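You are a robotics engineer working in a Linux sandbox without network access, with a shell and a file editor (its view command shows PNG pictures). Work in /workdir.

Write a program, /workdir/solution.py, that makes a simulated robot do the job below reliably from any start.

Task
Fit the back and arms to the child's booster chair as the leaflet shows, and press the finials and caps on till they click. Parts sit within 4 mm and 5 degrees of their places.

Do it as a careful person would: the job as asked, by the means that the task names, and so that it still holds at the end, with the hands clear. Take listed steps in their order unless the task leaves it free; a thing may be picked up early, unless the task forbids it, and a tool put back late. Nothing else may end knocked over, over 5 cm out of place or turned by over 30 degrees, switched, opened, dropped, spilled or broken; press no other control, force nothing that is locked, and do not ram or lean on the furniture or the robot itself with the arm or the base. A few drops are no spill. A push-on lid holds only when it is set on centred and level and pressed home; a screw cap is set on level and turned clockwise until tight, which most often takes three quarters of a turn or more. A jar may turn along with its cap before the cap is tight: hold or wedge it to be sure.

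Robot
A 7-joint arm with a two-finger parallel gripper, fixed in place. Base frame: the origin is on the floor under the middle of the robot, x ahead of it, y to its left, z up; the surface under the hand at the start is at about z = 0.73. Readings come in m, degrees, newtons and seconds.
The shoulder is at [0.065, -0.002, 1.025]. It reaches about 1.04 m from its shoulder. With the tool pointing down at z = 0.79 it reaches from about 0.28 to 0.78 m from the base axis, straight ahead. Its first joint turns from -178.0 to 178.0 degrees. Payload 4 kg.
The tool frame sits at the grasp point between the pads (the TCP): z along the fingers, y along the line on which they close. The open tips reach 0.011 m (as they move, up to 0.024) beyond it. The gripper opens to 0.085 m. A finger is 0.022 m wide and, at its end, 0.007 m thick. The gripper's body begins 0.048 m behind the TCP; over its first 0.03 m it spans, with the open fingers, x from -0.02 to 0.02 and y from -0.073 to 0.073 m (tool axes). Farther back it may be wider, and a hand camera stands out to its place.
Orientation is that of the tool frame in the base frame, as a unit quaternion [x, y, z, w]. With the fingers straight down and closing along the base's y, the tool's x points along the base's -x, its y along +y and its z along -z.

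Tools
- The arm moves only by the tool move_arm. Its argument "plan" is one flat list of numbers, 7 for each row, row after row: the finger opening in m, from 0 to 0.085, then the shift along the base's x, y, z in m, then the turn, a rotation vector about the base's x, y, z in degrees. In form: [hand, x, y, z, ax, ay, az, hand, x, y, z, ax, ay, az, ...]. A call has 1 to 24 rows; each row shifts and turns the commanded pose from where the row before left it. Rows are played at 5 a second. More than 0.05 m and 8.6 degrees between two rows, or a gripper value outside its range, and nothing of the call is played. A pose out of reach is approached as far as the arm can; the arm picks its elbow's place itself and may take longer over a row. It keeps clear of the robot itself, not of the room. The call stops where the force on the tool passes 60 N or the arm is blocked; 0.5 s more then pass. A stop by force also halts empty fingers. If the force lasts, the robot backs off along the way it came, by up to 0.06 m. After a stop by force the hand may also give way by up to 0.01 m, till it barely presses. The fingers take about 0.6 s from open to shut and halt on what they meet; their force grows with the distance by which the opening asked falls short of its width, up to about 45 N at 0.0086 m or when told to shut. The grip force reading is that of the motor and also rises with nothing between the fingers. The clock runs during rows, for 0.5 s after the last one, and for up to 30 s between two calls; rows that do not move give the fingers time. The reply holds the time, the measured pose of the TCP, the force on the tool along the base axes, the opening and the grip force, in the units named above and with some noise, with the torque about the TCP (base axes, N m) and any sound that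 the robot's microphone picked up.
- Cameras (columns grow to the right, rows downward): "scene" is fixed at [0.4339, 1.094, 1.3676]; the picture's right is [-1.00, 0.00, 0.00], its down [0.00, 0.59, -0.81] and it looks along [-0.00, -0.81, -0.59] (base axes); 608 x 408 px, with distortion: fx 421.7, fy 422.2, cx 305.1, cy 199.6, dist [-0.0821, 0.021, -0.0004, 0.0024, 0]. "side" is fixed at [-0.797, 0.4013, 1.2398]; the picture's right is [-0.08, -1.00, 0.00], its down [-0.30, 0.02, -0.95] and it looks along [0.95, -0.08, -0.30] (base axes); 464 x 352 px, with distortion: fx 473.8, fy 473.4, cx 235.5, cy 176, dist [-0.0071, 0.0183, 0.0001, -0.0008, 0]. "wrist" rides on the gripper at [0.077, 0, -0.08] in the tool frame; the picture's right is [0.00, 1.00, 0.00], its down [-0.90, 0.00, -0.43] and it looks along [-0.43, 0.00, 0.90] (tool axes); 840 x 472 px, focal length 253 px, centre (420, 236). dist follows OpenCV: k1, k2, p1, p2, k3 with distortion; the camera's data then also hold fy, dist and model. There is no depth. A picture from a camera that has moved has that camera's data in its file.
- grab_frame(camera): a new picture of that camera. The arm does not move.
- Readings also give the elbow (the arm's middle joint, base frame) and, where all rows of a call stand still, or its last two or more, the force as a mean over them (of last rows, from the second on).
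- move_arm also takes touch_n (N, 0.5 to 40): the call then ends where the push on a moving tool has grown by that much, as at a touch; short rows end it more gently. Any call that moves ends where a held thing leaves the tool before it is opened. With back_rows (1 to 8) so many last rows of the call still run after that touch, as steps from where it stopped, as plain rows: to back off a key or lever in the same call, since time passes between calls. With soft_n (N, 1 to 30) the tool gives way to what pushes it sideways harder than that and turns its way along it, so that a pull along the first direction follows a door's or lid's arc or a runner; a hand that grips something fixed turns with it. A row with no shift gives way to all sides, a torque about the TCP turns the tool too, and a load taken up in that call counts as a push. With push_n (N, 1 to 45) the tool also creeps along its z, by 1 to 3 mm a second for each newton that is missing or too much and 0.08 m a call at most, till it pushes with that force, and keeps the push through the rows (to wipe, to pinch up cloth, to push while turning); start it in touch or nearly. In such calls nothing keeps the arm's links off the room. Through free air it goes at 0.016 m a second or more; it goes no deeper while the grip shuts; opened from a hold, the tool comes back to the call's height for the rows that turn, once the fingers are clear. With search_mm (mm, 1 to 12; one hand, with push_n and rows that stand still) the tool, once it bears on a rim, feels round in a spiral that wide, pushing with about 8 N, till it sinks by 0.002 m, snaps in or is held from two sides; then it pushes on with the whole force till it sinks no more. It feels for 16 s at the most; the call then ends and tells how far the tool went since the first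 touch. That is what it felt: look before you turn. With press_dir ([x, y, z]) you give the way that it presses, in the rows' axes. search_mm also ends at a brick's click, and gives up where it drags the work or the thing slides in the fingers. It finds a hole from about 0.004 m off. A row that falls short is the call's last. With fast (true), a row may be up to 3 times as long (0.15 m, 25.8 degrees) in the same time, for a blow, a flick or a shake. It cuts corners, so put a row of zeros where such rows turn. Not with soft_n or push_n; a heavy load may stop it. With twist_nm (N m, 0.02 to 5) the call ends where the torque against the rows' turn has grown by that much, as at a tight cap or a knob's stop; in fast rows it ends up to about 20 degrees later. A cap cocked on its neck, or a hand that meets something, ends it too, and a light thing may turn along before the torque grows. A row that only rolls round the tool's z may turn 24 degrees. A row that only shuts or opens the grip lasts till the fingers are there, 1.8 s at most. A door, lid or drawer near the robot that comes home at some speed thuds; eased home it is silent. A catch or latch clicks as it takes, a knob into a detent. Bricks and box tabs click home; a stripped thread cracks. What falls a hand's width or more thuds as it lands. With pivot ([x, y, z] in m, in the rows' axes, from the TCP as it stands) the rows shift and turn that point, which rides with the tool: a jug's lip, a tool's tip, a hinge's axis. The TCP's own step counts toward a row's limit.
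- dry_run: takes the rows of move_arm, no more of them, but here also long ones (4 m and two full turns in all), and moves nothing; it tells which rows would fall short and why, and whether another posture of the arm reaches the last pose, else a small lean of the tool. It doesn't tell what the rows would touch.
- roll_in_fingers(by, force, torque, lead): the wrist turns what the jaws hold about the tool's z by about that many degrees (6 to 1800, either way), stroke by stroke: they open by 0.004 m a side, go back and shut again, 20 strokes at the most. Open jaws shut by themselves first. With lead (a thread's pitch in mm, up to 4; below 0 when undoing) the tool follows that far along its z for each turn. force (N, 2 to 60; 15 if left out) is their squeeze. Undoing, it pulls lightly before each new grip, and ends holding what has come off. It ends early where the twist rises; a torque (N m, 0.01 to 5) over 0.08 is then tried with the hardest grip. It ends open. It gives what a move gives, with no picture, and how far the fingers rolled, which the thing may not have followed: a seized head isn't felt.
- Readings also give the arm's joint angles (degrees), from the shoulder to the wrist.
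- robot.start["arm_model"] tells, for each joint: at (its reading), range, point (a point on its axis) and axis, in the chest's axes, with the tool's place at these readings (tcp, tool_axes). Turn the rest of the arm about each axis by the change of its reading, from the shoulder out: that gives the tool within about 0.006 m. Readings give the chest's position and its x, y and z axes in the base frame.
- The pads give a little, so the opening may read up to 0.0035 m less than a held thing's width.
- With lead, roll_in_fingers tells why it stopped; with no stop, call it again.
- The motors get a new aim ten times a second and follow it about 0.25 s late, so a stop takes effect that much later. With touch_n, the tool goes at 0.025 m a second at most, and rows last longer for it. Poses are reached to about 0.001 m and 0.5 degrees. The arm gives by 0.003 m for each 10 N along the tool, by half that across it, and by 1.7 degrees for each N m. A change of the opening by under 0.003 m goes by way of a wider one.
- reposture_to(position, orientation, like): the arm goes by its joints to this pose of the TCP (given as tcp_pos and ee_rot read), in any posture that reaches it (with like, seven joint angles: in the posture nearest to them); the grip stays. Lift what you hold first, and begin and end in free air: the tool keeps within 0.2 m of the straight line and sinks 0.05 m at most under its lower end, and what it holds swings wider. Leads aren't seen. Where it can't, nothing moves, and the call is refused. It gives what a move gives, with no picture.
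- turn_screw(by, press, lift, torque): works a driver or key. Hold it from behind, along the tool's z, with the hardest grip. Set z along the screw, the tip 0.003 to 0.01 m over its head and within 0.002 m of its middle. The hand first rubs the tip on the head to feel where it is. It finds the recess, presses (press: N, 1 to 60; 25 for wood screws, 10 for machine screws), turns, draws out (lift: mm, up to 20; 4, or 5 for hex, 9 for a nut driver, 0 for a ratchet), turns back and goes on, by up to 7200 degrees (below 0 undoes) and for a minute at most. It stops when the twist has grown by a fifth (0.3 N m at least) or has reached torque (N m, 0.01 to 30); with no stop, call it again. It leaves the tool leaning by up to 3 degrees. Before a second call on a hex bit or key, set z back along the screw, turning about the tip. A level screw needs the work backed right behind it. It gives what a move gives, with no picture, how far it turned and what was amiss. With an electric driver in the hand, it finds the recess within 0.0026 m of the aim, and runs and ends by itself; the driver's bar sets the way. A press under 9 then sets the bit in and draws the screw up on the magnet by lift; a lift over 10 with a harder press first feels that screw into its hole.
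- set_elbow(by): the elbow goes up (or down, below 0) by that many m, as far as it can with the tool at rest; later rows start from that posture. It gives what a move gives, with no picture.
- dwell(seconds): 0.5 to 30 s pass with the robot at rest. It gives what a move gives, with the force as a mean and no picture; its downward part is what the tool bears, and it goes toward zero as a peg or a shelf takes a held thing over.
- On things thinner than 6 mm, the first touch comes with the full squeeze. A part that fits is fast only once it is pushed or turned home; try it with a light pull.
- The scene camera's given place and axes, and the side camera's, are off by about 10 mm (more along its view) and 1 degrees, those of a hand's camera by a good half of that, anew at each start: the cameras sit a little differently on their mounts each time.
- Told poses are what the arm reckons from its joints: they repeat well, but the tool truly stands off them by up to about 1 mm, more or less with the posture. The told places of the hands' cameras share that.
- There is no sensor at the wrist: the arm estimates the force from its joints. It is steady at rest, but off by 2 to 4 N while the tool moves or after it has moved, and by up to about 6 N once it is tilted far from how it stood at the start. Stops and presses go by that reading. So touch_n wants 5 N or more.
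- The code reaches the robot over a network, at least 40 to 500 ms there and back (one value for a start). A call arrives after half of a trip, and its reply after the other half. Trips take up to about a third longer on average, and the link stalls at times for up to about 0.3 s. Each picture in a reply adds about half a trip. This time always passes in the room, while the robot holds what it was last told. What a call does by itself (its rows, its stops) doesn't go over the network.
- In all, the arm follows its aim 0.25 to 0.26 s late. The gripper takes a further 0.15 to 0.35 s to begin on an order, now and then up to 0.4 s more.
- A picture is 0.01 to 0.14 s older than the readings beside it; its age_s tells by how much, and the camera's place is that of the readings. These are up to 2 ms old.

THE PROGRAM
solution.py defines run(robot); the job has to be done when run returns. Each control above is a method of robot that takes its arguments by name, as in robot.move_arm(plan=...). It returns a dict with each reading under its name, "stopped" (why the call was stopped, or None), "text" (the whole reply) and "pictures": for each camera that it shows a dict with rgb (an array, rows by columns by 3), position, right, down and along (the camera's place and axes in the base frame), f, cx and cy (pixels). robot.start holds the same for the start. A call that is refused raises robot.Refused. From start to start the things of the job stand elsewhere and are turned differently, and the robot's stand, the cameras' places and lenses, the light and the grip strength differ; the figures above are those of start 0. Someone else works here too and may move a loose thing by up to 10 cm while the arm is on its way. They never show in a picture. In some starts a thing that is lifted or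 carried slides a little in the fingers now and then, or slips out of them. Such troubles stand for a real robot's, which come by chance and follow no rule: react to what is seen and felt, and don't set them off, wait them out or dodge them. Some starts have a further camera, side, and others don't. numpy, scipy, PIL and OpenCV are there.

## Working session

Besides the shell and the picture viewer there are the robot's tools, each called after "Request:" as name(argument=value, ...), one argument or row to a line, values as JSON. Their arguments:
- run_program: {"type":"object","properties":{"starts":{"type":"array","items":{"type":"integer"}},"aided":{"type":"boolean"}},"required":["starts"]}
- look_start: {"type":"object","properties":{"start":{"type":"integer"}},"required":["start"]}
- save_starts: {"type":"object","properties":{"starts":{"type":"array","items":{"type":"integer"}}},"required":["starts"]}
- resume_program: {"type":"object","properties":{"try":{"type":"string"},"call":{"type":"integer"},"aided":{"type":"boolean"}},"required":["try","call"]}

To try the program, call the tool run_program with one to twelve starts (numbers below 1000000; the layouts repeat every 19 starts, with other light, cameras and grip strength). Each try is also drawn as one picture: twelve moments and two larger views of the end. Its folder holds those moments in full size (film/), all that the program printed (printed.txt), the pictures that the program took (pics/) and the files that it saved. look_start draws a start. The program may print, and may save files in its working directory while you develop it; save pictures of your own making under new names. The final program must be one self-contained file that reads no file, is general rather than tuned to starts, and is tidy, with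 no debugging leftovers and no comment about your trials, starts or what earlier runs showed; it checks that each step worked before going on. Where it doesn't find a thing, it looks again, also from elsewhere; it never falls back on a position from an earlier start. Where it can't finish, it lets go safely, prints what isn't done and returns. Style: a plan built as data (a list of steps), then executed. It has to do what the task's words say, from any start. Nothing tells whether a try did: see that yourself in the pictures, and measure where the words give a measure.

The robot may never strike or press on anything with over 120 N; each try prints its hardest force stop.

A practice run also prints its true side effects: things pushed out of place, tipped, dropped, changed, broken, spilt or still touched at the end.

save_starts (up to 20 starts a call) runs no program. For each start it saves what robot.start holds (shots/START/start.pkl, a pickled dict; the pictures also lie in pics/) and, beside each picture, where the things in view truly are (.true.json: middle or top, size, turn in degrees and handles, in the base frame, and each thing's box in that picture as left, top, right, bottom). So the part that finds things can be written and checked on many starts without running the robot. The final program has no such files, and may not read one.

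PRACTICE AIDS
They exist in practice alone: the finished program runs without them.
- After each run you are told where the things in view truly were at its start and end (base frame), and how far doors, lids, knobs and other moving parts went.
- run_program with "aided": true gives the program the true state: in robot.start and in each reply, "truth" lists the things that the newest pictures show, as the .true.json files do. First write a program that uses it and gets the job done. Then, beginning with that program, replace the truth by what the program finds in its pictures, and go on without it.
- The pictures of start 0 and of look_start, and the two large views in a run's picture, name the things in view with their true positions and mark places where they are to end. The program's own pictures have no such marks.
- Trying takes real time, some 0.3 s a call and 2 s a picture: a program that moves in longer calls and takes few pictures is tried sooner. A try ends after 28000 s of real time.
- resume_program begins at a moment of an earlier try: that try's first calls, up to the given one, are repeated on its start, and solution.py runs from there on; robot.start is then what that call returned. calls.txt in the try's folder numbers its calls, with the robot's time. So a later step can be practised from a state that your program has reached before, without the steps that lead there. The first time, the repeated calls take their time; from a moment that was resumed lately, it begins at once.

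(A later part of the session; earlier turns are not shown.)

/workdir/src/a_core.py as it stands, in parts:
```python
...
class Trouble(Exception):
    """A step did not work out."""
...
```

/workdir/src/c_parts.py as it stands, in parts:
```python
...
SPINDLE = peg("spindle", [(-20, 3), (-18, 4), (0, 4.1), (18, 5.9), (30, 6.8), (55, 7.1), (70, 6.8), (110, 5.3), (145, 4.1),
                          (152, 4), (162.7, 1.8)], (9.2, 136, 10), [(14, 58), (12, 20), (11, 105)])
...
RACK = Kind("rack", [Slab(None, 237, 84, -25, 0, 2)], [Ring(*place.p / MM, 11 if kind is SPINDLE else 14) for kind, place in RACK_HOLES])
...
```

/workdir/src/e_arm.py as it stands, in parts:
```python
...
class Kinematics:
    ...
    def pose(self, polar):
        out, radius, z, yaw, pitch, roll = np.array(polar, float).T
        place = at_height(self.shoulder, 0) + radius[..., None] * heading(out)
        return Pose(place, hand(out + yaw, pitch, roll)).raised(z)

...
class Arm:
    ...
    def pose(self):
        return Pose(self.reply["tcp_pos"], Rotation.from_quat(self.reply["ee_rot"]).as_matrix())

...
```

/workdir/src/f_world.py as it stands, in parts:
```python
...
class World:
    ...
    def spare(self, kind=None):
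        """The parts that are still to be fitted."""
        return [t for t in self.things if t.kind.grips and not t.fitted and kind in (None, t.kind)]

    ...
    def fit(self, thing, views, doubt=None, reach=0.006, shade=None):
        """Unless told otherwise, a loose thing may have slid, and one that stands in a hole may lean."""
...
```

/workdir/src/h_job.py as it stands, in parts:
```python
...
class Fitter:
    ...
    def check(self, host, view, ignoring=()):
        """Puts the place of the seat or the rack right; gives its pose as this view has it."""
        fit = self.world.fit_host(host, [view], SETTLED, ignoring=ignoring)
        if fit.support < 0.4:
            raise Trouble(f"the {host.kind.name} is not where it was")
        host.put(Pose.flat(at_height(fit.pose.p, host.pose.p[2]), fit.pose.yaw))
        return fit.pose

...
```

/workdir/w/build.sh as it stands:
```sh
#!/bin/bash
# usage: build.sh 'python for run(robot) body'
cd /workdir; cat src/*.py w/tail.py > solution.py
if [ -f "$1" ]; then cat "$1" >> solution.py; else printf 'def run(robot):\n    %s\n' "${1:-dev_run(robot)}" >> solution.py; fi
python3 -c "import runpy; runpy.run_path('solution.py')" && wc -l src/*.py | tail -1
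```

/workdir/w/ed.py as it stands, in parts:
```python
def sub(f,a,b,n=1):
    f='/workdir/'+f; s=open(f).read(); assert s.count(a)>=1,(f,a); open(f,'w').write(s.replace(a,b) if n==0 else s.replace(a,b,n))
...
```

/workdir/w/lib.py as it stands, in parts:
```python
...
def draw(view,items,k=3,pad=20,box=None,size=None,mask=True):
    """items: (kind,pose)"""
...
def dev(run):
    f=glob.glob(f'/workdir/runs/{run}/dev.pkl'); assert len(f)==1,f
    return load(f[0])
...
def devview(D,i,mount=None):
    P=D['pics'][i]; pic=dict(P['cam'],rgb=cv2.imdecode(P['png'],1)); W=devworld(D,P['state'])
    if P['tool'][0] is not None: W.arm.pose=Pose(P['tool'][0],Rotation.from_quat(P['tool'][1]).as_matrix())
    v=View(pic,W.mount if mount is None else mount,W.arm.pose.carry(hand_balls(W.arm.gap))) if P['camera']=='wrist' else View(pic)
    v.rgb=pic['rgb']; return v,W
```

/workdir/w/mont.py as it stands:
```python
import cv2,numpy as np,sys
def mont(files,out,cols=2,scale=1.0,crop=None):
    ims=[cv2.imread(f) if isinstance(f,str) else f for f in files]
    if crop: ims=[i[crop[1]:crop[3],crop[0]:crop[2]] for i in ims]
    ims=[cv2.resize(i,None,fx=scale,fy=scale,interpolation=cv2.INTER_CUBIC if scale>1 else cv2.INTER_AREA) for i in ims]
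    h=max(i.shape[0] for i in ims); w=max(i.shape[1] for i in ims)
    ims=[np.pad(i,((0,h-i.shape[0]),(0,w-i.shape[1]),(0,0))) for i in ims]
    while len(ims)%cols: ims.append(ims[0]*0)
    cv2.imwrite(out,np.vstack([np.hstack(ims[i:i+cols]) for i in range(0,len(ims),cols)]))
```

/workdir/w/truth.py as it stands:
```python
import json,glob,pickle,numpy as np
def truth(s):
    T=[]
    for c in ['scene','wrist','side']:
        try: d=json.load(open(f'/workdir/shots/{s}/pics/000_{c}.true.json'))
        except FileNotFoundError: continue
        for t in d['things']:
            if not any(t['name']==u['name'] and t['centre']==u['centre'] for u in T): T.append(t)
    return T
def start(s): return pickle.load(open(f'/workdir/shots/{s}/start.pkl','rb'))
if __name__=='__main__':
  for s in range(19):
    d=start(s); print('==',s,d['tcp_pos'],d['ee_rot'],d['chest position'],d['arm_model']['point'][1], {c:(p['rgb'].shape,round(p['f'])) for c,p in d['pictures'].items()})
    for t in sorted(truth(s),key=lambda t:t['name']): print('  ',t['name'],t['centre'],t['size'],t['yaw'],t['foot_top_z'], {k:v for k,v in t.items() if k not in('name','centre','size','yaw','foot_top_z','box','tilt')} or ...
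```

```bash
cd /workdir; cat src/g_plan.py; cat w/tail.py; cat w/lib.py; cat w/ed.py
```

```text
# --------------------------------------------------------------------------- choosing grasps and ways

TIP_GAP = 0.0015
DETOURS = np.array([(reach * np.sin(a), reach * np.cos(a), rise) for rise in (0, 0.025, 0.06, 0.1, 0.15, 0.2, 0.26)
                    for reach, count in ((0, 1), (0.05, 8), (0.12, 8), (0.22, 8)) for a in np.arange(count) * np.pi / 4])[1:]


# A way to move a thing: where it lands, the tool in its axes before and after the fingers shut, and what it lands in.
Choice = namedtuple("Choice", "cost thing target grasp hold grip host", defaults=[None] * 6)
NO_WAY = Choice(np.inf)


def cheapest(choices):
    return min(choices, key=lambda choice: choice.cost, default=NO_WAY)


class Planner:
    def __init__(self, world, kin):
        self.world, self.kin = world, kin

    def strain(self, poses, rise):
        """How awkward these tool poses are for the arm, also when raised; infinite if out of reach."""
        slack = np.minimum(self.kin.slack(poses), self.kin.slack(poses.raised(rise)))
        strain = 3 * (1 - np.minimum(slack, 1)) ** 2 + (self.kin.joints(poses)[6] / 130) ** 2 + 9 * (1 + poses.R[..., 2, 2])
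        return np.where(slack > 0, strain, np.inf)

    def cost(self, poses, opening, rise, ignoring=(), wanted=True):
        """The strain, and how tight it is for the open hand on its way down to these poses."""
        cost, body = np.where(wanted, self.strain(poses, rise), np.inf), hand_balls(opening)
        body, fine = body[body[:, 2] < fingertip(opening) - 0.01], np.isfinite(cost)
        if fine.any():
            gaps = np.min([self.world.clearance(poses[fine].raised(dz).carry(body), ignoring) for dz in (0, 0.02, 0.04, 0.065)], 0)
            cost[fine] += np.where(gaps > 0.002, (np.maximum(0.01 - gaps, 0) / 0.003) ** 2, np.inf)
        return cost

    def over_floor(self, poses, grip):
        """These tool poses, lifted till the fingertips clear what is under them."""
        tips = [[x, y, fingertip(grip.width), 0] for x in (-0.011, 0.011) for y in np.array([-0.5, 0.5]) * (grip.opening + 0.01)]
        tips = poses.carry(np.array(tips))[..., :3]
        lift = np.maximum((self.world.floor(tips) + TIP_GAP - tips[..., 2]).max(-1), 0)
        return poses.shifted(lift[..., None] * (UP - poses.R[..., 2, 1:2] * poses.R[..., 1]))

    def picks(self, thing, rough=False):
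        """The ways to take the thing as it lies: for each grip, their costs and the tool in the thing's axes."""
        if isinstance(thing.host, Arm):
            holds = gather([thing.place.inverse()])
            return [(thing.host.held_by, np.zeros(1), holds, holds)] * (rough or not thing.host.held_by.rough)
        picks = []
        for grip in thing.kind.grips:
            if rough or not grip.rough:
                aimed = thing.pose * thing.kind.spins[None] * grip.grasps[:, None]
                poses, slope = self.over_floor(aimed, grip), abs(aimed.R[..., 2, :])
                bite = slope @ [0.011, -grip.width / 2, fingertip(grip.width) - grip.depth] - (poses.p - aimed.p)[..., 2]
                costs = self.cost(poses, grip.opening, 0.05, wanted=(bite > 0.002) & (slope[..., 1] < 0.27))
                costs += grip.costs[:, None] + 40 * slope[..., 1] ** 2
                ways = np.nonzero(costs.min(1) < np.inf)[0]
                best = ways, costs[ways].argmin(1)
                grasps = thing.pose.inverse() * poses[best]
                holds = thing.kind.spins[best[1]] * grip.holds[ways]
                holds = holds.shifted((poses.p - aimed.p)[best] @ thing.pose.R)
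                picks += [(grip, costs[best], grasps, holds)] * bool(len(ways))
        return picks

    def choose(self, thing, picks, target, rise):
        """The best of the picks for setting the thing down at the target."""
        choices, spins = [], thing.kind.spins
        foot = target(np.vstack([thing.kind.balls[:4, :3] + 0.029 * UP, 0.009 * heading(np.arange(0, 360, 45))]))
        hiders = self.world.hiders(thing, self.world.seat) + [0, 0, 0, 0.002]
        for grip, costs, grasps, holds in picks:
            poses = target * spins[None] * holds[:, None]
            lifted = self.over_floor(poses, grip)
            level = (abs(poses.R[..., 2, 1]) < 0.27) & (norm(lifted.p - poses.p) < 0.006)
            costs = costs[:, None] + self.cost(lifted, grip.opening, rise, [thing], level) + 40 * poses.R[..., 2, 1] ** 2
            for at in zip(*np.nonzero(costs < costs.min() + 8)):
                costs[at] += 8 * behind(hiders, poses[at](CAMERA), foot).mean()
            way, spin = np.unravel_index(costs.argmin(), costs.shape)
            choices.append(Choice(costs.min(), thing, target * spins[spin], grasps[way], holds[way], grip))
        return cheapest(choices)

    def direct(self, thing, target):
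        """The best way to bring the thing straight to its place on the chair."""
        return self.choose(thing, self.picks(thing), target, thing.kind.stages[0])

    def pressing(self, thing):
        """The best pose of the shut fingers on top of the thing."""
        top = at_height(thing.middle, thing.pose(thing.kind.solids[0].top)[2])
        yaw, pitch = (v.ravel() for v in np.meshgrid(np.arange(-150, 151, 30), (0, 10, 20)))
        R = hand(self.kin.outward(top) + yaw, pitch)
        tools = Pose(top - fingertip(0.0) * R[..., 2], R)
        return tools[self.cost(tools, 0.0, 0.03, [thing]).argmin()]

    def free_spots(self, thing, rest):
        """Poses with room round them at which the thing may lie, the handiest first."""
        yaws = range(0, 360, 30) if rest.period else (0,)
        side, radius, yaw = (v.ravel() for v in np.meshgrid(np.arange(-60, 61, 3), np.arange(0.38, 0.69, 0.025), yaws))
        side = side + self.kin.outward(self.world.seat.pose.p)
        middle = rest.pose(thing.kind.middle) * [1, 1, 0]
        spots = Pose.flat(at_height(self.kin.shoulder, TABLE) + radius[:, None] * heading(side), side + yaw)
        poses = spots * rest.pose.shifted(-middle)
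        room = self.world.room(poses.carry(thing.kind.balls), [thing])
        costs = apart(spots.p, thing.middle) / 0.1 + (0.04 - room) / 0.005 + abs(radius - 0.55) / 0.1
        order = [i for i in np.argsort(costs) if room[i] > 0.012]
        while order:
            yield poses[order[0]]
            order = [i for i in order if apart(spots.p[i], spots.p[order[0]]) > 0.05 or yaw[i] != yaw[order[0]]]

    def parking(self, thing, picks, target):
        """The best way to set the thing down in the rack or on the table so that it can go on from there to the target."""
        choices, before, rack = [], (thing.pose, thing.host), self.world.rack
        holes = [pose for host, pose in self.world.free_holes(thing.kind, exact=True) if host is rack]
        for host, spots in [(rack, holes)] + [(None, self.free_spots(thing, rest)) for rest in thing.kind.rests[:2]]:
            tried = 0
            for spot in islice(spots, 60 * bool(picks)):
                choice = self.choose(thing, picks, spot, thing.kind.stages[0] if host else 0.03)
                if choice.cost < np.inf:
                    thing.put(spot, host)
                    onward = self.direct(thing, target).cost
                    thing.put(*before)
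                    choices.append(choice._replace(cost=choice.cost + min(onward, 40) + tried / 4, host=host))
                    tried += 1
                    if tried > min(4 * cheapest(choices).cost - 8, 30):
                        break
        return cheapest(choices)

    def viewpoints(self, point):
        """Tool poses from which the camera sees the point from all sides, each as near as there is room for."""
        body, hidden = hand_balls(0.0), self.world.hiders() * [1, 1, 1, 0.9]
        hidden = hidden[norm(hidden[:, :3] - point) > hidden[:, 3] + 0.005]
        far, steep, yaw, pitch = (v.ravel() for v in np.meshgrid((0.17, 0.23, 0.3), (42, 55, 68), range(-120, 121, 30), (0, 20, 40)))
        out, poses = self.kin.outward(point), []
        for side in out + np.array([180, 120, 60, 0, -60, -120]):
            eyes = point + far[:, None] * (np.cos(np.radians(steep))[:, None] * heading(side) + np.outer(np.sin(np.radians(steep)), UP))
            tools = Pose(eyes, hand(out + yaw, pitch)) * Pose(-CAMERA)
            rays = np.einsum("nij,ni->nj", tools.R, unit(point - eyes))
            right, down, along = (rays @ CAMERA_AXES).T
            costs = self.strain(tools, 0.0) + far / 0.02 + steep / 6 + (1 - along) * 6
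            wanted = (abs(right) < 1.2 * along) & (abs(down) < 0.7 * along) & np.isfinite(costs)
            wanted &= ~behind(body[norm(body[:, :3] - CAMERA) > body[:, 3] + 0.02] + [0, 0, 0, 0.008], CAMERA, CAMERA + rays)
            wanted &= ~behind(hidden, point, eyes)
            wanted[wanted] = self.world.clearance(tools[wanted].carry(body)) > 0.025
            poses += [tools[np.where(wanted, costs, np.inf).argmin()]] * bool(wanted.any())
        return poses

    def pulling(self, thing, length):
        """The best way to hook the thing and draw it this far toward the robot, or as far as there is room."""
        world, choices, inward = self.world, [], unit((self.kin.shoulder - thing.pose.p) * [1, 1, 0])
        others = [t for t in world.things if t is thing or (thing.kind is SEAT and t.host is None and t.kind.grips)]
        for hook in thing.kind.hooks:
            tool = thing.pose * hook
            outline = np.pad(thing.pose(thing.kind.solids[0].rim) * [1, 1, 0] + (TABLE + 0.008) * UP, ((0, 0), (0, 1)))
            for swerve in (0, 8, -8, 16, -16):
                way = -heading(bearing(tool.R[:, 0]) + swerve)
                if way @ inward > 0.6:
                    shifts = np.outer(np.arange(0, length / (way @ inward) + 0.005, 0.005), way)
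                    costs = self.cost(Pose.flat(shifts, 0 * shifts[:, 0]) * tool, HOOK_OPENING, 0.05, [thing])
                    outlines = outline + np.pad(shifts, ((0, 0), (0, 1)))[:, None]
                    room = world.gaps(outlines, np.ones(outlines.shape[:2]), others)
                    overhang = -world.ground.chart.read(world.ground.edge, outlines).min(1)
                    wanted = min(room[0], 0.006 if thing.kind is SEAT else 0.035)
                    free = np.cumprod(np.isfinite(costs) & (room >= wanted) & (overhang < 0.01)).sum()
                    if free > 2:
                        cost = costs[:free].max() + (swerve / 12) ** 2 + (len(shifts) - free) + 4 * (hook.p[2] < -0.01)
                        choices.append(Choice(cost, thing, thing.pose.shifted(shifts[free - 1]), hook))
        return cheapest(choices)

    def too_far(self):
        """How much nearer the seat has to be for the arm to reach all its places."""
        seat = self.world.seat.pose
        places = [(kind, place) for kind, place in CHAIR if not self.world.standing_at(seat * place)]
        for length in np.arange(0, 0.25, 0.005):
            nearer = seat.shifted(-length * heading(self.kin.outward(seat.p)))
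            tools = [(nearer * place * kind.spins[None] * kind.grips[0].holds[:, None], kind.stages[0]) for kind, place in places]
            if all(self.kin.slack(poses.raised(rise))[(poses.R[..., 2, 2] < -0.93)].max() > 0.15 for poses, rise in tools):
                return length
        return 0.0


class Route:
    """The quickest clear way for the hand (body, as balls) from start to goal, by up to two detour points.

    Its legs are straight in polar poses; rows are shorter where it is tight."""

    def __init__(self, world, kin, start, goal, body, ignoring=()):
        self.world, self.kin, self.body, self.ignoring = world, kin, body, ignoring
        self.ends = gather([start, goal])
        self.gaps, self.least = world.clearance(self.ends.carry(body), ignoring), min(0.0, *kin.slack(self.ends)) - 0.01
        first, last = kin.polar(start), kin.polar(goal)
        for self.margin in (0.016, 0.007):
            for stops in self.ways(first, last):
                legs = [self.leg(a, b) for a, b in zip(stops, stops[1:])]
                if all(legs):
                    self.rows = [pose for leg in legs for pose in leg + leg[-1:]][:-1]
                    return
        raise NoWay("there is no clear way")

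    def ways(self, first, last):
        """The stops of ways that look clear at a few places, the quickest first."""
        yield [first, last]
        a, b = self.detours(first), self.detours(last)
        out, home = (self.length(end, vias) + 1.5 * (np.arange(len(vias)) > 0) for end, vias in ((first, a), (last, b)))
        order = np.argsort(out[:, None] + self.length(a[:, None], b[None]) + home, axis=None)
        for batch in range(0, min(len(order), 6000), 150):
            pairs = np.column_stack(np.unravel_index(order[batch:batch + 150], (len(a), len(b))))
            for i, j in pairs[self.looks_clear(a[pairs[:, 0]], b[pairs[:, 1]])]:
                yield [first] + [a[i]] * bool(i) + [b[j]] * bool(j) + [last]

    def detours(self, end):
        """One end of the way and the points round it; the hand leans outward where it has to for reach."""
        kin, vias = self.kin, end + np.pad(DETOURS * [np.degrees(1 / end[1]), 1, 1], ((0, 0), (0, 3)))
        for _ in range(4):
            vias[norm(kin.wrist(kin.pose(vias))) > kin.upper + kin.fore - 0.015, 4:] += 7 * heading(end[3])[:2]
        return np.vstack([end, vias[self.looks_clear(np.tile(end, (len(vias), 1)), vias)]])

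    def looks_clear(self, a, b):
        left = np.arange(len(a))
        for share in (0.5, 0.2, 0.8, 1.0, 0.35, 0.65, 0.1, 0.9):
            if len(left):
                left = left[self.room(a[left] + share * (b[left] - a[left])) >= 0]
        return left

    def room(self, polars):
        """The clearance at these poses; below zero where it is less than is wanted there."""
        poses = self.kin.pose(polars)
        wanted = np.minimum(self.margin, (self.gaps - 0.002 + 0.15 * norm(poses.p[:, None] - self.ends.p)).min(1))
        clear = self.world.clearance(poses.carry(self.body), self.ignoring)
        return np.where((clear >= wanted) & (self.kin.slack(poses) > self.least), np.maximum(clear, 0), -1)

    @staticmethod
    def length(a, b):
        """How many rows a leg takes at full speed."""
        d, radius = b - a, (a[..., 1] + b[..., 1]) / 2
        shift = np.hypot(np.radians(d[..., 0]) * radius, norm(d[..., 1:3]))
        return np.maximum(shift / 0.046, np.hypot(d[..., 0] + d[..., 3], norm(d[..., 4:])) / 8.0)

    def leg(self, a, b):
        rows = self.length(a, b)
        shares = np.linspace(0, 1, int(5 * rows) + 2)
        clear = self.room(a + np.outer(shares, b - a))
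        if clear.min() < 0:
            return None
        pace = np.cumsum(np.r_[0, np.maximum(1, 0.025 / np.maximum(clear[1:], 0.006))]) * shares[1] * rows
        shares = np.interp(np.linspace(0, pace[-1], int(pace[-1]) + 2)[1:], pace, shares)
        return list(self.kin.pose(a + np.outer(shares, b - a)))




# ======================= DEV TAIL (not part of the final program) =======================
import pickle, time as _time, traceback, os
np.set_printoptions(suppress=True, linewidth=200)
KINDS = {k.name: k for k in list(globals().values()) if isinstance(k, Kind)}
class Dev:
    calls = 0; pics = []; states = []; f = None; job = None; t = 0.0
def dlog(*a):
    print(f"[{Dev.calls:3d} {Dev.t:5.1f}]", *a, file=Dev.f, flush=True)
def mm(v): return np.round(np.asarray(v) * 1000, 1)
def dpose(a, b):
    """b relative to a, in a's axes: mm and degrees"""
    return np.r_[mm(a.local(b.p)), np.round(turn_between(a.R, b.R) @ a.R, 1)]
def snapshot(job):
    w = job.world; T = w.things
    host = lambda t: None if t.host is None else 'arm' if t.host is job.arm else T.index(t.host)
    d = dict(kin=job.kin.__dict__, mount=w.mount, aim=(job.arm.aim.p, job.arm.aim.R), opening=job.arm.opening, call=Dev.calls,
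             tool=(job.arm.pose.p, job.arm.pose.R), gap=job.arm.gap, grip=job.arm.held_by and job.held.kind.grips.index(job.arm.held_by), clicks=job.arm.clicks,
             origin=job.origin and (job.origin.target.p, job.origin.target.R, job.origin.host and T.index(job.origin.host)), hold=job.hold and (job.hold.p, job.hold.R),
             things=[(t.kind.name, t.place.p, t.place.R, host(t), {k: v for k, v in t.__dict__.items() if isinstance(v, (bool, int, float, str))}) for t in T])
    return d
def restore(job, d, ground):
    w = job.world; w.mount = d['mount']; w.things[:] = [Thing(KINDS[n], Pose(p, R)) for n, p, R, h, x in d['things']]
    for t, (n, p, R, h, x) in zip(w.things, d['things']):
        t.host = None if h is None else job.arm if h == 'arm' else w.things[h]; t.__dict__.update(x)
    w.seat = next(iter(w.all(SEAT)), None); w.rack = next(iter(w.all(RACK)), None)
    job.arm.held_by = job.held and job.held.kind.grips[d.get("grip") or 0]; job.hold = Pose(*d['hold']) if d.get('hold') else job.held and job.held.place
    w.tidy = False; job.arm.clicks = d.get('clicks', 0)
    if d.get('origin'): p, R, h = d['origin']; job.origin = Choice(0, job.held, Pose(p, R), host=None if h is None else w.things[h])
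    if ground:
        G = w.ground = Ground.__new__(Ground); G.wall, G.edge, G.clutter, c = ground; G.chart = Chart([], c + 0.7, 0.7, 0.004)
    job.arm.aim = Pose(*d['aim']); job.arm.opening = d['opening']
def dump():
    G = Dev.job.world.ground
    pickle.dump(dict(pics=Dev.pics, states=Dev.states, ground=G and (G.wall, G.edge, G.clutter, G.chart.corner)), open('dev.pkl', 'wb'))
class Spy:
    def __init__(s, robot): s.r = robot; s.start = robot.start; s.Refused = robot.Refused
    def __getattr__(s, name):
        def call(**k):
            Dev.calls += 1
            r = getattr(s.r, name)(**k); Dev.t = r.get('time', Dev.t)
            if name == 'grab_frame':
                Dev.pics.append(dict(cam={a: b for a, b in r['pictures'][k['camera']].items() if a != 'rgb'}, camera=k['camera'], state=snapshot(Dev.job),
                                     png=cv2.imencode('.png', np.asarray(r['pictures'][k['camera']]['rgb']))[1], truth=r.get('truth'),
                                     tool=(r.get('tcp_pos'), r.get('ee_rot'), r.get('finger_gap'))))
                dlog('PIC', len(Dev.pics) - 1, k['camera'])
            else:
                ex = [l.replace('the force on the tool changed by as much as was asked', 'TOUCH')[:140] for l in r['text'].splitlines() if not l.startswith(('time', 'tcp', 'ee_', 'force', 'wrist_t', 'finger', 'joint', 'elbow', 'chest', 'mean'))]
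                o = {a: b for a, b in k.items() if a not in ('plan', 'position', 'orientation', 'like')}
                P = Pose(r['tcp_pos'], Rotation.from_quat(r['ee_rot']).as_matrix())
                dlog(' ', name[:4], len(k.get('plan', [])) // 7, o or '', np.round(Dev.job.kin.polar(P), 4)[1:3], np.round(Dev.job.kin.polar(P)[[0, 3, 4, 5]]).astype(int), 'F', r['force'], 'T', r['wrist_torque'], 'gap', mm(r['finger_gap']), *ex)
            return r
        return call
_Fit = Fit.__init__
def _fit(self, kind, guess, views, *a, **k):
    _Fit(self, kind, guess, views, *a, **k)
    if Dev.f and len(views) == 1 and Dev.job.world.ground and not Dev.quiet and not k.get('frame'):
        dlog('    fit', getattr(kind, 'name', 'chair'), 'held' if k.get('frame') else '', f"sup {self.support:.2f} n {self.count}", dpose(guess, self.pose), f"lean {self.pose.lean:.1f}")
Fit.__init__ = _fit; Dev.quiet = False
NAMES = {'back post': 'back post', 'arm post': 'arm post', 'spindle': 'spindle', 'armrest': 'chair armrest', 'crest rail': 'rail', 'finial': 'finial', 'cap': 'cap'}
def describe(t, short=0):
    c = t.pose((t.kind.balls[:, :3].min(0) + t.kind.balls[:, :3].max(0)) / 2); T = [u for p in Dev.pics[-1:] for u in p['truth'] or [] if NAMES[t.kind.name] in u['name']]
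    u = min(T, key=lambda u: norm(u['centre'] - c), default=None); true = f"e{norm(u['centre'] - c) * 1000:.0f} t{u['tilt']}" if u else ''
    return true if short else f"{t.kind.name} {np.round(c, 3)} lean {t.pose.lean:.0f} {t.host and t.host.kind.name} TRUE {true}"
def _hush(cls, name):
    f = getattr(cls, name)
    def g(*a, **k):
        was, Dev.quiet = Dev.quiet, True
        try: r = f(*a, **k)
        finally: Dev.quiet = was
        if not was: dlog('   ', name, r if not isinstance(r, Thing) else describe(r))
        if name == 'find_fallen': dlog('       ', a[1].name, *[f"{f.support:.2f}/{f.count} l{f.pose.lean:.0f} {describe(Thing(t.kind, f.pose, t.host), 1)} |" for t, f in sorted(a[0].debug, key=lambda x: -(x[1].support - 0.55) * x[1].count)[:4]])
        return r
    setattr(cls, name, g)
for _n in ('find_loose', 'find_rack', 'find_seat', 'find_fallen'): _hush(World, _n)
_ch = Fitter.check_held
def _check_held(self, *a, **k):
    t = self.held; before = t.pose; fit = _ch(self, *a, **k); pads = self.arm.pose.nudged([0, 0, 0.014, 0, 0, 0]); g = before.local(pads.p)
    dlog('    held', t.kind.name, f"sup {fit.support:.2f} ends {fit.ends:.2f} n {fit.count} pads", mm((t.pose(g) - pads.p) @ pads.R), 'origin', mm((t.pose.p - before.p) @ pads.R), np.round(turn_between(before.R, t.pose.R) @ pads.R, 1), f"lean {t.pose.lean:.1f} z {t.pose.p[2]:.4f}")
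    T = Dev.pics[-1]['truth']
    if T and (S := [u for u in T if 'seat' in u['name']]):
        c = t.pose((t.kind.balls[:, :3].min(0) + t.kind.balls[:, :3].max(0)) / 2); off = self.world.seat.pose.p - 0.017 * UP - S[0]['centre']
        u = min(T, key=lambda u: norm(u['centre'] + off - c)); dlog('       true-held', mm((u['centre'] + off - c) @ pads.R), 'tilt', u['tilt'])
    return fit
Fitter.check_held = _check_held
def _trace(name):
    f = getattr(Fitter, name)
    def g(self, *a, **k):
        show = lambda x: x.name if isinstance(x, Kind) else x.kind.name if isinstance(x, Thing) else f"cost {x.cost:.1f} {x.thing.kind.name} {x.grip and x.thing.kind.grips.index(x.grip)} {x.host and x.host.kind.name}" if isinstance(x, Choice) else '' if isinstance(x, (Pose, View, list)) else x
        Dev.states.append(dict(name=name, step=Dev.step, **snapshot(self)))
        dlog('==', name, f"(state {len(Dev.states) - 1})", *map(show, a))
        try: return f(self, *a, **k)
        except Trouble as e: dlog('!! ', name, e); raise
    setattr(Fitter, name, g)
for _n in ('survey', 'fit', 'take', 'lower', 'press', 'let_go', 'verify', 'pull', 'rearrange', 'search', 'recover', 'finish', 'look_closely', 'push_home', 'give_up', 'draw_seat_near', 'lay_out', 'set_down'):
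    if hasattr(Fitter, _n): _trace(_n)
_play = Arm.play
def _play_dropping(self, rows, **o):
    if Dev.drop is None or not self.held_by: return _play(self, rows, **o)
    if Dev.drop >= len(rows):
        Dev.drop -= len(rows); return _play(self, rows, **o)
    k, Dev.drop = Dev.drop, None; rows = list(rows[:k + 3])
    if len(rows) > 24: _play(self, rows[:10], **o); rows, k = rows[10:], k - 10
    dlog('   FORCED DROP')
    self.reply = self.robot.move_arm(plan=[float(v) for i, r in enumerate(rows) for v in (self.opening if i < k else self.gap + 0.008, *r)] + [self.gap + 0.008] + [0.0] * 6)
    self.aim = self.pose; self.held_by = None
    raise Slipped('forced drop')
Arm.play = _play_dropping; Dev.drop = None
def begin(robot, resume=None):
    Dev.f = open('dev.txt', 'w'); Dev.step = 0
    if resume:
        D = pickle.load(open(f'/workdir/runs/{resume[0]}/dev.pkl', 'rb')); d = D['states'][resume[1]]
        Kinematics.__init__ = lambda s, st: s.__dict__.update(d['kin']); Dev.calls = d['call']; Dev.step = d['step']
    Dev.job = job = Fitter(Spy(robot))
    if resume: restore(job, d, D['ground'])
    return job
def dev_run(robot, resume=None, last=99, drops=0.0, kinds=None):
    job = begin(robot, resume); rng = np.random.default_rng(int(next(iter(robot.start['pictures'].values()))['rgb'].sum()) % 100000 if robot.start.get('pictures') else 0)
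    global TRIES; TRIES = 4
    try:
        if resume and len(resume) > 2: job.recover()
        for Dev.step in range(Dev.step, min(len(PLAN), last + 1)):
            step = PLAN[Dev.step]; Dev.drop = None
            if step.arguments and rng.random() < drops and (kinds is None or step.arguments[0] in kinds): Dev.drop = int(rng.integers(1, 16))
            if not attempt(job, step._replace(action=getattr(Fitter, step.action.__name__))):
                job.give_up(); print('GAVE UP at step', Dev.step, Dev.t); break
        else: print('finished', Dev.t)
    except Exception as e:
        dlog(traceback.format_exc()); print('CRASH at step', Dev.step, Dev.t, repr(e))
    finally: dump()
import sys,glob,pickle,json,os,time
sys.path.insert(0,'/workdir/w')
from mont import mont
from truth import truth,start
SRC=sorted(glob.glob('/workdir/src/*.py'))
import numpy as np; np.set_printoptions(suppress=True,linewidth=170)
for _f in SRC: exec(compile(open(_f).read(),_f,'exec'))
def mkview(l,mount=np.zeros(6)):
    v=View(l['pic'],mount,Pose(l['p'],l['R']).carry(hand_balls(l['gap']))); v.rgb=l['pic']['rgb']; v.name=l['name']; v.gap=l['gap']; return v
def load(f): return pickle.load(open(f,'rb'))
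def survey(s,mount=np.zeros(6)):
    D=load(sorted(glob.glob(f'/workdir/runs/0[01][08]_start{s}/log.pkl'))[-1])
    return {l['name']:mkview(l,mount) for l in D['log']},D['start']
SV=[12,13,7,8,9,11,14,15,16,2,5,17]
def tr(s,n): return [t for t in truth(s%19) if n in t['name']]
def draw(view,items,k=3,pad=20,box=None,size=None,mask=True):
    """items: (kind,pose)"""
    E=[]
    for kind,pose in items:
        P,n,t=kind.edges(pose.local(view.pose.p)); E.append(view.pixels(pose(P)))
    E=np.vstack(E); H,W=view.rgb.shape[:2]
    if box is None:
        I=E[(E[:,0]>0)&(E[:,0]<W)&(E[:,1]>0)&(E[:,1]<H)]
        if not len(I): I=np.array([[0,0],[W,H]])
        box=(max(int(I[:,0].min()-pad),0),max(int(I[:,1].min()-pad),0),min(int(I[:,0].max()+pad),W),min(int(I[:,1].max()+pad),H))
    if size: k=min(size[0]/(box[2]-box[0]),size[1]/(box[3]-box[1]))
    im=view.rgb[box[1]:box[3],box[0]:box[2],::-1].copy()
    if mask: im[view.free[box[1]:box[3],box[0]:box[2]]<0.5,0]|=64
    im=cv2.resize(im,None,fx=k,fy=k,interpolation=cv2.INTER_CUBIC)
    for p in (E-box[:2]+0.5)*k-0.5:
        if abs(p).max()<1e4: cv2.circle(im,(int(p[0]*16),int(p[1]*16)),14,(0,255,0),-1,cv2.LINE_AA,4)
    return im
def world_of(s):
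    d=load('/workdir/w/worlds.pkl')[s]; K=Kinematics.__new__(Kinematics); K.__dict__.update(d['K']); W=World(); kinds={k.name:k for k in globals().values() if isinstance(k,Kind)}
    for n,p,R,h in d['things']:
        t=Thing(kinds[n],Pose(p,R),W.rack if h else None); W.things.append(t)
        if n=='seat': W.seat=t
        if n=='rack': W.rack=t
    G=W.ground=Ground.__new__(Ground); G.wall,G.edge,G.clutter,c=d['ground']; G.chart=Chart([],c+0.7,0.7,0.004)
    return W,K
KINDS={k.name:k for k in list(globals().values()) if isinstance(k,Kind)}
class FakeArm(Arm):
    pose=gap=None
    def __init__(s): pass
def dev(run):
    f=glob.glob(f'/workdir/runs/{run}/dev.pkl'); assert len(f)==1,f
    return load(f[0])
def devworld(D,d):
    W=World(); W.mount=d['mount']; A=FakeArm(); A.pose=Pose(*d['tool']); A.gap=d['gap']; W.arm=A
    W.things=[Thing(KINDS[n],Pose(p,R)) for n,p,R,h,x in d['things']]
    for t,(n,p,R,h,x) in zip(W.things,d['things']): t.host=None if h is None else A if h=='arm' else W.things[h]; t.__dict__.update(x)
    W.seat=next(iter(W.all(SEAT)),None); W.rack=next(iter(W.all(RACK)),None); W.held=next(iter(W.guests(A)),None)
    if D['ground']:
        G=W.ground=Ground.__new__(Ground); G.wall,G.edge,G.clutter,c=D['ground']; G.chart=Chart([],c+0.7,0.7,0.004)
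    W.tidy=False; A.held_by=W.held and W.held.kind.grips[d.get('grip') or 0]
    W.kin=Kinematics.__new__(Kinematics); W.kin.__dict__.update(d['kin'])
    return W
def devview(D,i,mount=None):
    P=D['pics'][i]; pic=dict(P['cam'],rgb=cv2.imdecode(P['png'],1)); W=devworld(D,P['state'])
    if P['tool'][0] is not None: W.arm.pose=Pose(P['tool'][0],Rotation.from_quat(P['tool'][1]).as_matrix())
    v=View(pic,W.mount if mount is None else mount,W.arm.pose.carry(hand_balls(W.arm.gap))) if P['camera']=='wrist' else View(pic)
    v.rgb=pic['rgb']; return v,W
def sub(f,a,b,n=1):
    f='/workdir/'+f; s=open(f).read(); assert s.count(a)>=1,(f,a); open(f,'w').write(s.replace(a,b) if n==0 else s.replace(a,b,n))
def cut(f,a,b,new):
    f='/workdir/'+f; s=open(f).read(); i=s.index(a); j=s.index(b,i) if b else len(s); open(f,'w').write(s[:i]+new+s[j:])
A,B,C,D,E,F,G,H=['src/'+n+'.py' for n in 'a_core b_shapes c_parts d_view e_arm f_world g_plan h_job'.split()]
```

```bash
cd /workdir/w; python3 - <<'E'
from ed import *
sub(H,"if fit.support < 0.4:\n            raise Trouble(f\"the {host.kind.name} is not where it was\")","if fit.support < (0.2 if host.kind is RACK else 0.4):\n            raise Trouble(f\"the {host.kind.name} is not where it was\")")
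E
./build.sh
```

```text
 1839 total
```

Request:
run_program(
  starts=[2,9,42,12],
  aided=true,
)

```text
start 2: the program ran to its end; ended at 591 s after 315 calls; force stops 0; side effects: none; picture: runs/026_start2/film.png
truly, at the start (base frame, m): booster chair seat middle [0.34, 0.482, 0.759], turned -45.0 degrees; chair back post middle [0.574, 0.41, 0.844], turned -44.0 degrees; chair back post middle [0.54, 0.443, 0.844], turned -44.0 degrees; chair arm post middle [0.435, 0.266, 0.795], turned -44.0 degrees; chair arm post middle [0.401, 0.3, 0.795], turned -44.0 degrees; chair spindle middle [0.539, 0.374, 0.826], turned -44.0 degrees; chair spindle middle [0.505, 0.407, 0.826], turned -44.0 degrees; chair spindle middle [0.505, 0.338, 0.826], turned -44.0 degrees; chair spindle middle [0.47, 0.371, 0.826], turned -44.0 degrees; chair spindle middle [0.47, 0.302, 0.826], turned -44.0 degrees; chair armrest middle [0.325, 0.713, 0.736], turned -52.0 degrees; chair armrest middle [0.255, 0.757, 0.736], turned -47.0 degrees; red crest rail middle [0.596, 0.294, 0.747], turned 59.0 degrees; red chair finial middle [0.192, 0.58, 0.741], turned 86.0 degrees; red chair finial middle [0.277, 0.279, 0.741], turned -107.0 degrees; dark armrest cap middle [0.434, 0.638, 0.738], turned -125.0 degrees
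truly, at the end (base frame, m): booster chair seat middle [0.34, 0.482, 0.759], turned -45.0 degrees; chair back post middle [0.482, 0.47, 0.864], turned -44.0 degrees; chair back post middle [0.329, 0.623, 0.864], turned 0.0 degrees; chair arm post middle [0.376, 0.364, 0.815], turned -30.0 degrees; chair arm post middle [0.223, 0.517, 0.815], turned -15.0 degrees; chair spindle middle [0.456, 0.496, 0.846], turned 28.0 degrees; chair spindle middle [0.354, 0.598, 0.846], turned 30.0 degrees; chair spindle middle [0.38, 0.572, 0.846], turned 29.0 degrees; chair spindle middle [0.431, 0.521, 0.846], turned 15.0 degrees; chair spindle middle [0.405, 0.547, 0.846], turned -15.0 degrees; chair armrest middle [0.271, 0.565, 0.857], turned -45.0 degrees; chair armrest middle [0.423, 0.412, 0.857], turned -45.0 degrees; red crest rail middle [0.405, 0.546, 0.943], turned 135.0 degrees; red chair finial middle [0.482, 0.47, 0.971], turned 147.0 degrees; red chair finial middle [0.329, 0.623, 0.971], turned -3.0 degrees; dark armrest cap middle [0.376, 0.364, 0.872], turned -168.0 degrees
Trying to fit the spindle at 72 mm: the spindle is not where it was.
finished 590.9

start 9: the program ran to its end; ended at 497 s after 293 calls; force stops 0; side effects: none; picture: runs/026_start9/film.png
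truly, at the start (base frame, m): booster chair seat middle [0.415, 0.397, 0.759], turned -43.0 degrees; chair back post middle [0.627, 0.268, 0.844], turned -45.0 degrees; chair back post middle [0.594, 0.302, 0.844], turned -45.0 degrees; chair arm post middle [0.485, 0.127, 0.795], turned -45.0 degrees; chair arm post middle [0.451, 0.162, 0.795], turned -45.0 degrees; chair spindle middle [0.592, 0.233, 0.826], turned -45.0 degrees; chair spindle middle [0.558, 0.267, 0.826], turned -45.0 degrees; chair spindle middle [0.556, 0.198, 0.826], turned -45.0 degrees; chair spindle middle [0.522, 0.232, 0.826], turned -45.0 degrees; chair spindle middle [0.521, 0.162, 0.826], turned -45.0 degrees; chair armrest middle [0.376, 0.621, 0.736], turned -54.0 degrees; chair armrest middle [0.238, 0.607, 0.736], turned -47.0 degrees; red crest rail middle [0.712, 0.219, 0.747], turned 41.0 degrees; red chair finial middle [0.122, 0.454, 0.741], turned 143.0 degrees; red chair finial middle [0.596, 0.463, 0.741], turned -124.0 degrees; dark armrest cap middle [0.211, 0.485, 0.738], turned 87.0 degrees
truly, at the end (base frame, m): booster chair seat middle [0.415, 0.397, 0.759], turned -43.0 degrees; chair back post middle [0.399, 0.538, 0.864], turned 27.0 degrees; chair back post middle [0.557, 0.39, 0.864], turned -43.0 degrees; chair arm post middle [0.297, 0.429, 0.815], turned 2.0 degrees; chair arm post middle [0.454, 0.281, 0.815], turned -45.0 degrees; chair spindle middle [0.426, 0.513, 0.846], turned -89.0 degrees; chair spindle middle [0.452, 0.489, 0.846], turned 30.0 degrees; chair spindle middle [0.504, 0.439, 0.846], turned -72.0 degrees; chair spindle middle [0.478, 0.464, 0.846], turned -29.0 degrees; chair spindle middle [0.531, 0.415, 0.846], turned 47.0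 degrees; chair armrest middle [0.501, 0.331, 0.857], turned -43.0 degrees; chair armrest middle [0.343, 0.478, 0.857], turned -43.0 degrees; red crest rail middle [0.478, 0.464, 0.943], turned 137.0 degrees; red chair finial middle [0.399, 0.538, 0.971], turned 133.0 degrees; red chair finial middle [0.557, 0.39, 0.971], turned -92.0 degrees; dark armrest cap middle [0.297, 0.429, 0.872], turned 73.0 degrees
finished 496.3

start 42: the program ran to its end; ended at 598 s after 333 calls; force stops 0; side effects: none; picture: runs/026_start42/film.png
truly, at the start (base frame, m): booster chair seat middle [0.411, 0.411, 0.759], turned -45.0 degrees; chair back post middle [0.652, 0.309, 0.844], turned -47.0 degrees; chair back post middle [0.62, 0.345, 0.844], turned -47.0 degrees; chair arm post middle [0.505, 0.174, 0.795], turned -47.0 degrees; chair arm post middle [0.473, 0.209, 0.795], turned -47.0 degrees; chair spindle middle [0.616, 0.275, 0.826], turned -47.0 degrees; chair spindle middle [0.583, 0.311, 0.826], turned -47.0 degrees; chair spindle middle [0.579, 0.241, 0.826], turned -47.0 degrees; chair spindle middle [0.546, 0.277, 0.826], turned -47.0 degrees; chair spindle middle [0.542, 0.208, 0.826], turned -47.0 degrees; chair armrest middle [0.565, 0.491, 0.736], turned -134.0 degrees; chair armrest middle [0.355, 0.65, 0.736], turned -75.0 degrees; red crest rail middle [0.667, 0.235, 0.747], turned 39.0 degrees; red chair finial middle [0.234, 0.36, 0.741], turned 40.0 degrees; red chair finial middle [0.285, 0.526, 0.741], turned -48.0 degrees; dark armrest cap middle [0.263, 0.304, 0.738], turned 91.0 degrees
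truly, at the end (base frame, m): booster chair seat middle [0.368, 0.369, 0.759], turned -45.0 degrees; chair back post middle [0.51, 0.358, 0.864], turned -31.0 degrees; chair back post middle [0.357, 0.51, 0.864], turned 27.0 degrees; chair arm post middle [0.404, 0.252, 0.815], turned -28.0 degrees; chair arm post middle [0.251, 0.403, 0.815], turned -15.0 degrees; chair spindle middle [0.433, 0.434, 0.846], turned -35.0 degrees; chair spindle middle [0.408, 0.459, 0.846], turned 30.0 degrees; chair spindle middle [0.459, 0.408, 0.846], turned 30.0 degrees; chair spindle middle [0.382, 0.485, 0.846], turned -90.0 degrees; chair spindle middle [0.484, 0.383, 0.846], turned 30.0 degrees; chair armrest middle [0.452, 0.3, 0.857], turned -45.0 degrees; chair armrest middle [0.299, 0.452, 0.857], turned -45.0 degrees; red crest rail middle [0.434, 0.434, 0.943], turned 135.0 degrees; red chair finial middle [0.357, 0.51, 0.971], turned 40.0 degrees; red chair finial middle [0.51, 0.358, 0.971], turned -34.0 degrees; dark armrest cap middle [0.251, 0.403, 0.872], turned 94.0 degrees
finished 597.9

start 12: the program ran to its end; ended at 601 s after 353 calls; force stops 0; side effects: none; picture: runs/026_start12/film.png
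truly, at the start (base frame, m): booster chair seat middle [0.431, 0.424, 0.759], turned -121.0 degrees; chair back post middle [0.662, 0.314, 0.844], turned -44.0 degrees; chair back post middle [0.627, 0.347, 0.844], turned -44.0 degrees; chair arm post middle [0.523, 0.17, 0.795], turned -44.0 degrees; chair arm post middle [0.488, 0.203, 0.795], turned -44.0 degrees; chair spindle middle [0.627, 0.278, 0.826], turned -44.0 degrees; chair spindle middle [0.593, 0.311, 0.826], turned -44.0 degrees; chair spindle middle [0.592, 0.242, 0.826], turned -44.0 degrees; chair spindle middle [0.558, 0.275, 0.826], turned -44.0 degrees; chair spindle middle [0.558, 0.206, 0.826], turned -44.0 degrees; chair armrest middle [0.656, 0.509, 0.736], turned -122.0 degrees; chair armrest middle [0.384, 0.662, 0.736], turned 151.0 degrees; red crest rail middle [0.689, 0.253, 0.747], turned -141.0 degrees; red chair finial middle [0.189, 0.517, 0.741], turned -54.0 degrees; red chair finial middle [0.203, 0.443, 0.741], turned -40.0 degrees; dark armrest cap middle [0.358, 0.237, 0.738], turned 51.0 degrees
truly, at the end (base frame, m): booster chair seat middle [0.398, 0.371, 0.759], turned -121.0 degrees; chair back post middle [0.422, 0.231, 0.864], turned -46.0 degrees; chair back post middle [0.533, 0.416, 0.864], turned -16.0 degrees; chair arm post middle [0.293, 0.308, 0.815], turned -1.0 degrees; chair arm post middle [0.404, 0.493, 0.815], turned -16.0 degrees; chair spindle middle [0.44, 0.262, 0.846], turned -46.0 degrees; chair spindle middle [0.514, 0.385, 0.846], turned -31.0 degrees; chair spindle middle [0.459, 0.293, 0.846], turned -46.0 degrees; chair spindle middle [0.477, 0.324, 0.846], turned -31.0 degrees; chair spindle middle [0.496, 0.355, 0.846], turned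 -16.0 degrees; chair armrest middle [0.463, 0.458, 0.857], turned -121.0 degrees; chair armrest middle [0.351, 0.272, 0.857], turned -121.0 degrees; red crest rail middle [0.477, 0.324, 0.943], turned -121.0 degrees; red chair finial middle [0.533, 0.416, 0.971], turned -86.0 degrees; red chair finial middle [0.422, 0.231, 0.971], turned -80.0 degrees; dark armrest cap middle [0.404, 0.493, 0.872], turned 40.0 degrees
finished 600.2
```

```bash
cd /workdir; ls runs/026_start2; cat runs/026_start2/printed.txt | head; grep -n -B12 -A25 '!! ' runs/026_start2/dev.txt | cut -c1-170 | head -70
```

```text
calls.txt
dev.pkl
dev.txt
film
film.png
pics
printed.txt
solution.py
Trying to fit the spindle at 72 mm: the spindle is not where it was.
finished 590.9
410-[182 343.4] == let_go (state 71)  seat
411-[183 345.2]   move 1  [0.6631 0.9236] [63 57 20  1] F [-1.3, -0.6, 0.4] T [0.08, -0.24, 0.0] gap 26.7
412-[184 346.6]   move 3  [0.6613 0.964 ] [63 57 20  0] F [1.0, -0.3, -0.4] T [0.06, 0.11, 0.02] gap 26.7
413-[184 346.6] == verify (state 72) spindle
414-[185 346.6] PIC 65 wrist
415-[185 346.6]     fit chair  sup 0.77 n 453 [-0.  -0.5 -0.7  0.1 -0.1  0.1] lean 0.1
416-[185 346.6]     fit chair  sup 0.77 n 455 [ 0.   0.  -0.8  0.1 -0.1 -0. ] lean 0.1
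417-[185 346.6] == fit (state 73) spindle 
418-[185 346.6] == take (state 74) cost 1.5 spindle 0 None
419-[186 352.0]   move 17  [0.6088 0.952 ] [38 -7 -1  0] F [-0.8, -1.3, -0.2] T [0.2, -0.11, -0.14] gap 24.0
420-[187 352.0] PIC 66 wrist
421-[187 352.0]     fit chair  sup 0.67 n 125 [-0.3 -0.4  0.   0.  -0.   0. ] lean 0.0
422:[187 352.0] !!  take the spindle is not where it was
423:[187 352.0] !!  fit the spindle is not where it was
424-[187 352.0] == recover (state 75)
425-[188 353.4]   move 1  [0.6087 0.9521] [38 -7 -1  0] F [0.6, -0.3, -0.1] T [0.16, 0.16, -0.21] gap 24.0
426-[189 355.2]   move 5  [0.6081 1.0421] [38 -7 -1  0] F [0.3, -0.5, 0.4] T [-0.05, 0.01, -0.04] gap 24.0
427-[189 355.2] == search (state 76)
428-[190 357.4]   move 5  [0.4093 1.0801] [40  0 15  0] F [-0.2, -0.4, -0.1] T [0.15, -0.08, -0.16] gap 0.0
429-[191 357.4] PIC 67 wrist
430-[192 359.6]   move 4  [0.5503 1.0803] [43  0 30  0] F [-0.5, -0.5, 1.2] T [0.08, 0.05, -0.02] gap 0.0
431-[193 359.6] PIC 68 wrist
432-[194 363.2]   move 8  [0.55   1.0798] [80  0 30  0] F [1.5, -0.3, 0.0] T [0.06, 0.15, 0.12] gap 0.0
433-[195 363.2] PIC 69 wrist
434-[196 366.1]   move 4  [0.4094 1.0804] [82  0 15  0] F [1.4, -0.5, 0.3] T [0.08, 0.22, 0.01] gap 0.0
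435-[197 366.1] PIC 70 wrist
436-[198 370.5]   move 12  [0.6007 1.0507] [ 60 -70   0   0] F [0.7, -1.8, -0.6] T [0.32, 0.1, -0.1] gap 0.0
437-[199 370.5] PIC 71 wrist
438-[199 370.5]     find_rack True
439-[199 370.5] == look_closely (state 77) spindle
440-[200 377.8]   move 22  [0.5235 0.8586] [ 31 127   0   0] F [0.2, -1.1, 0.3] T [0.12, 0.0, -0.02] gap 0.0
441-[201 377.8] PIC 72 wrist
442-[202 380.1]   set_ 0 {'by': 0.15} [0.5234 0.8591] [ 31 127   0   0] F [1.1, -0.2, -0.4] T [-0.1, 0.08, 0.04] gap 0.0 out of reach, approached as far as the arm can: r
443-[203 383.2]   move 8  [0.5204 0.8847] [40 58  0  0] F [0.7, -0.4, -0.1] T [0.08, 0.17, -0.12] gap 0.0
444-[204 383.2] PIC 73 wrist
445-[205 386.5]   move 7  [0.6964 0.9   ] [44 84  0  0] F [0.8, -2.7, 0.9] T [0.37, 0.13, -0.12] gap 0.0
446-[206 386.5] PIC 74 wrist
447-[207 388.6]   move 4  [0.698  0.8614] [33 65  0  0] F [-0.5, -0.2, -0.5] T [0.05, -0.06, 0.0] gap 0.0
448-[208 388.6] PIC 75 wrist
```

```bash
cd /workdir/w; cat > pv.py <<'E'
from lib import *
run,i=sys.argv[1],[int(a) for a in sys.argv[2].split(',')]
D=dev(run); ims=[]
for j in i:
    v,W=devview(D,j)
    names=sys.argv[3].split(',') if len(sys.argv)>3 else None
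    items=[(t.kind,t.pose) for t in W.things if names is None or t.kind.name in names]
    ims.append(draw(v,items,size=(1200,700) if len(i)==1 else (700,450),box=None if names else (0,0,840,472)))
H=max(m.shape[0] for m in ims); Wd=max(m.shape[1] for m in ims)
ims=[cv2.copyMakeBorder(m,0,H-m.shape[0],0,Wd-m.shape[1],0) for m in ims]
if len(ims)>1:
    if len(ims)%2: ims.append(0*ims[0])
    im=np.vstack([np.hstack(ims[k:k+2]) for k in range(0,len(ims),2)])
else: im=ims[0]
cv2.imwrite('a.png',im)
E
python3 pv.py 026_start2 66 spindle,rack && echo ok; python3 - <<'E'
from lib import *
D=dev('026_start2'); v,W=devview(D,66)
for t in W.spare(SPINDLE):
    f=W.fit(t,[v]); print(t.pose.p,t.pose.lean,f.support,f.count,f.pose.lean, f.pose(SPINDLE.solids[0].top)-t.pose(SPINDLE.solids[0].top))
E
```

```text
ok
[0.5392465  0.3730048  0.75508995] 0.48653824771301807 0.20105749963919492 84 0.5720893100271986 [-0.00259124  0.00128059  0.00002415]
```

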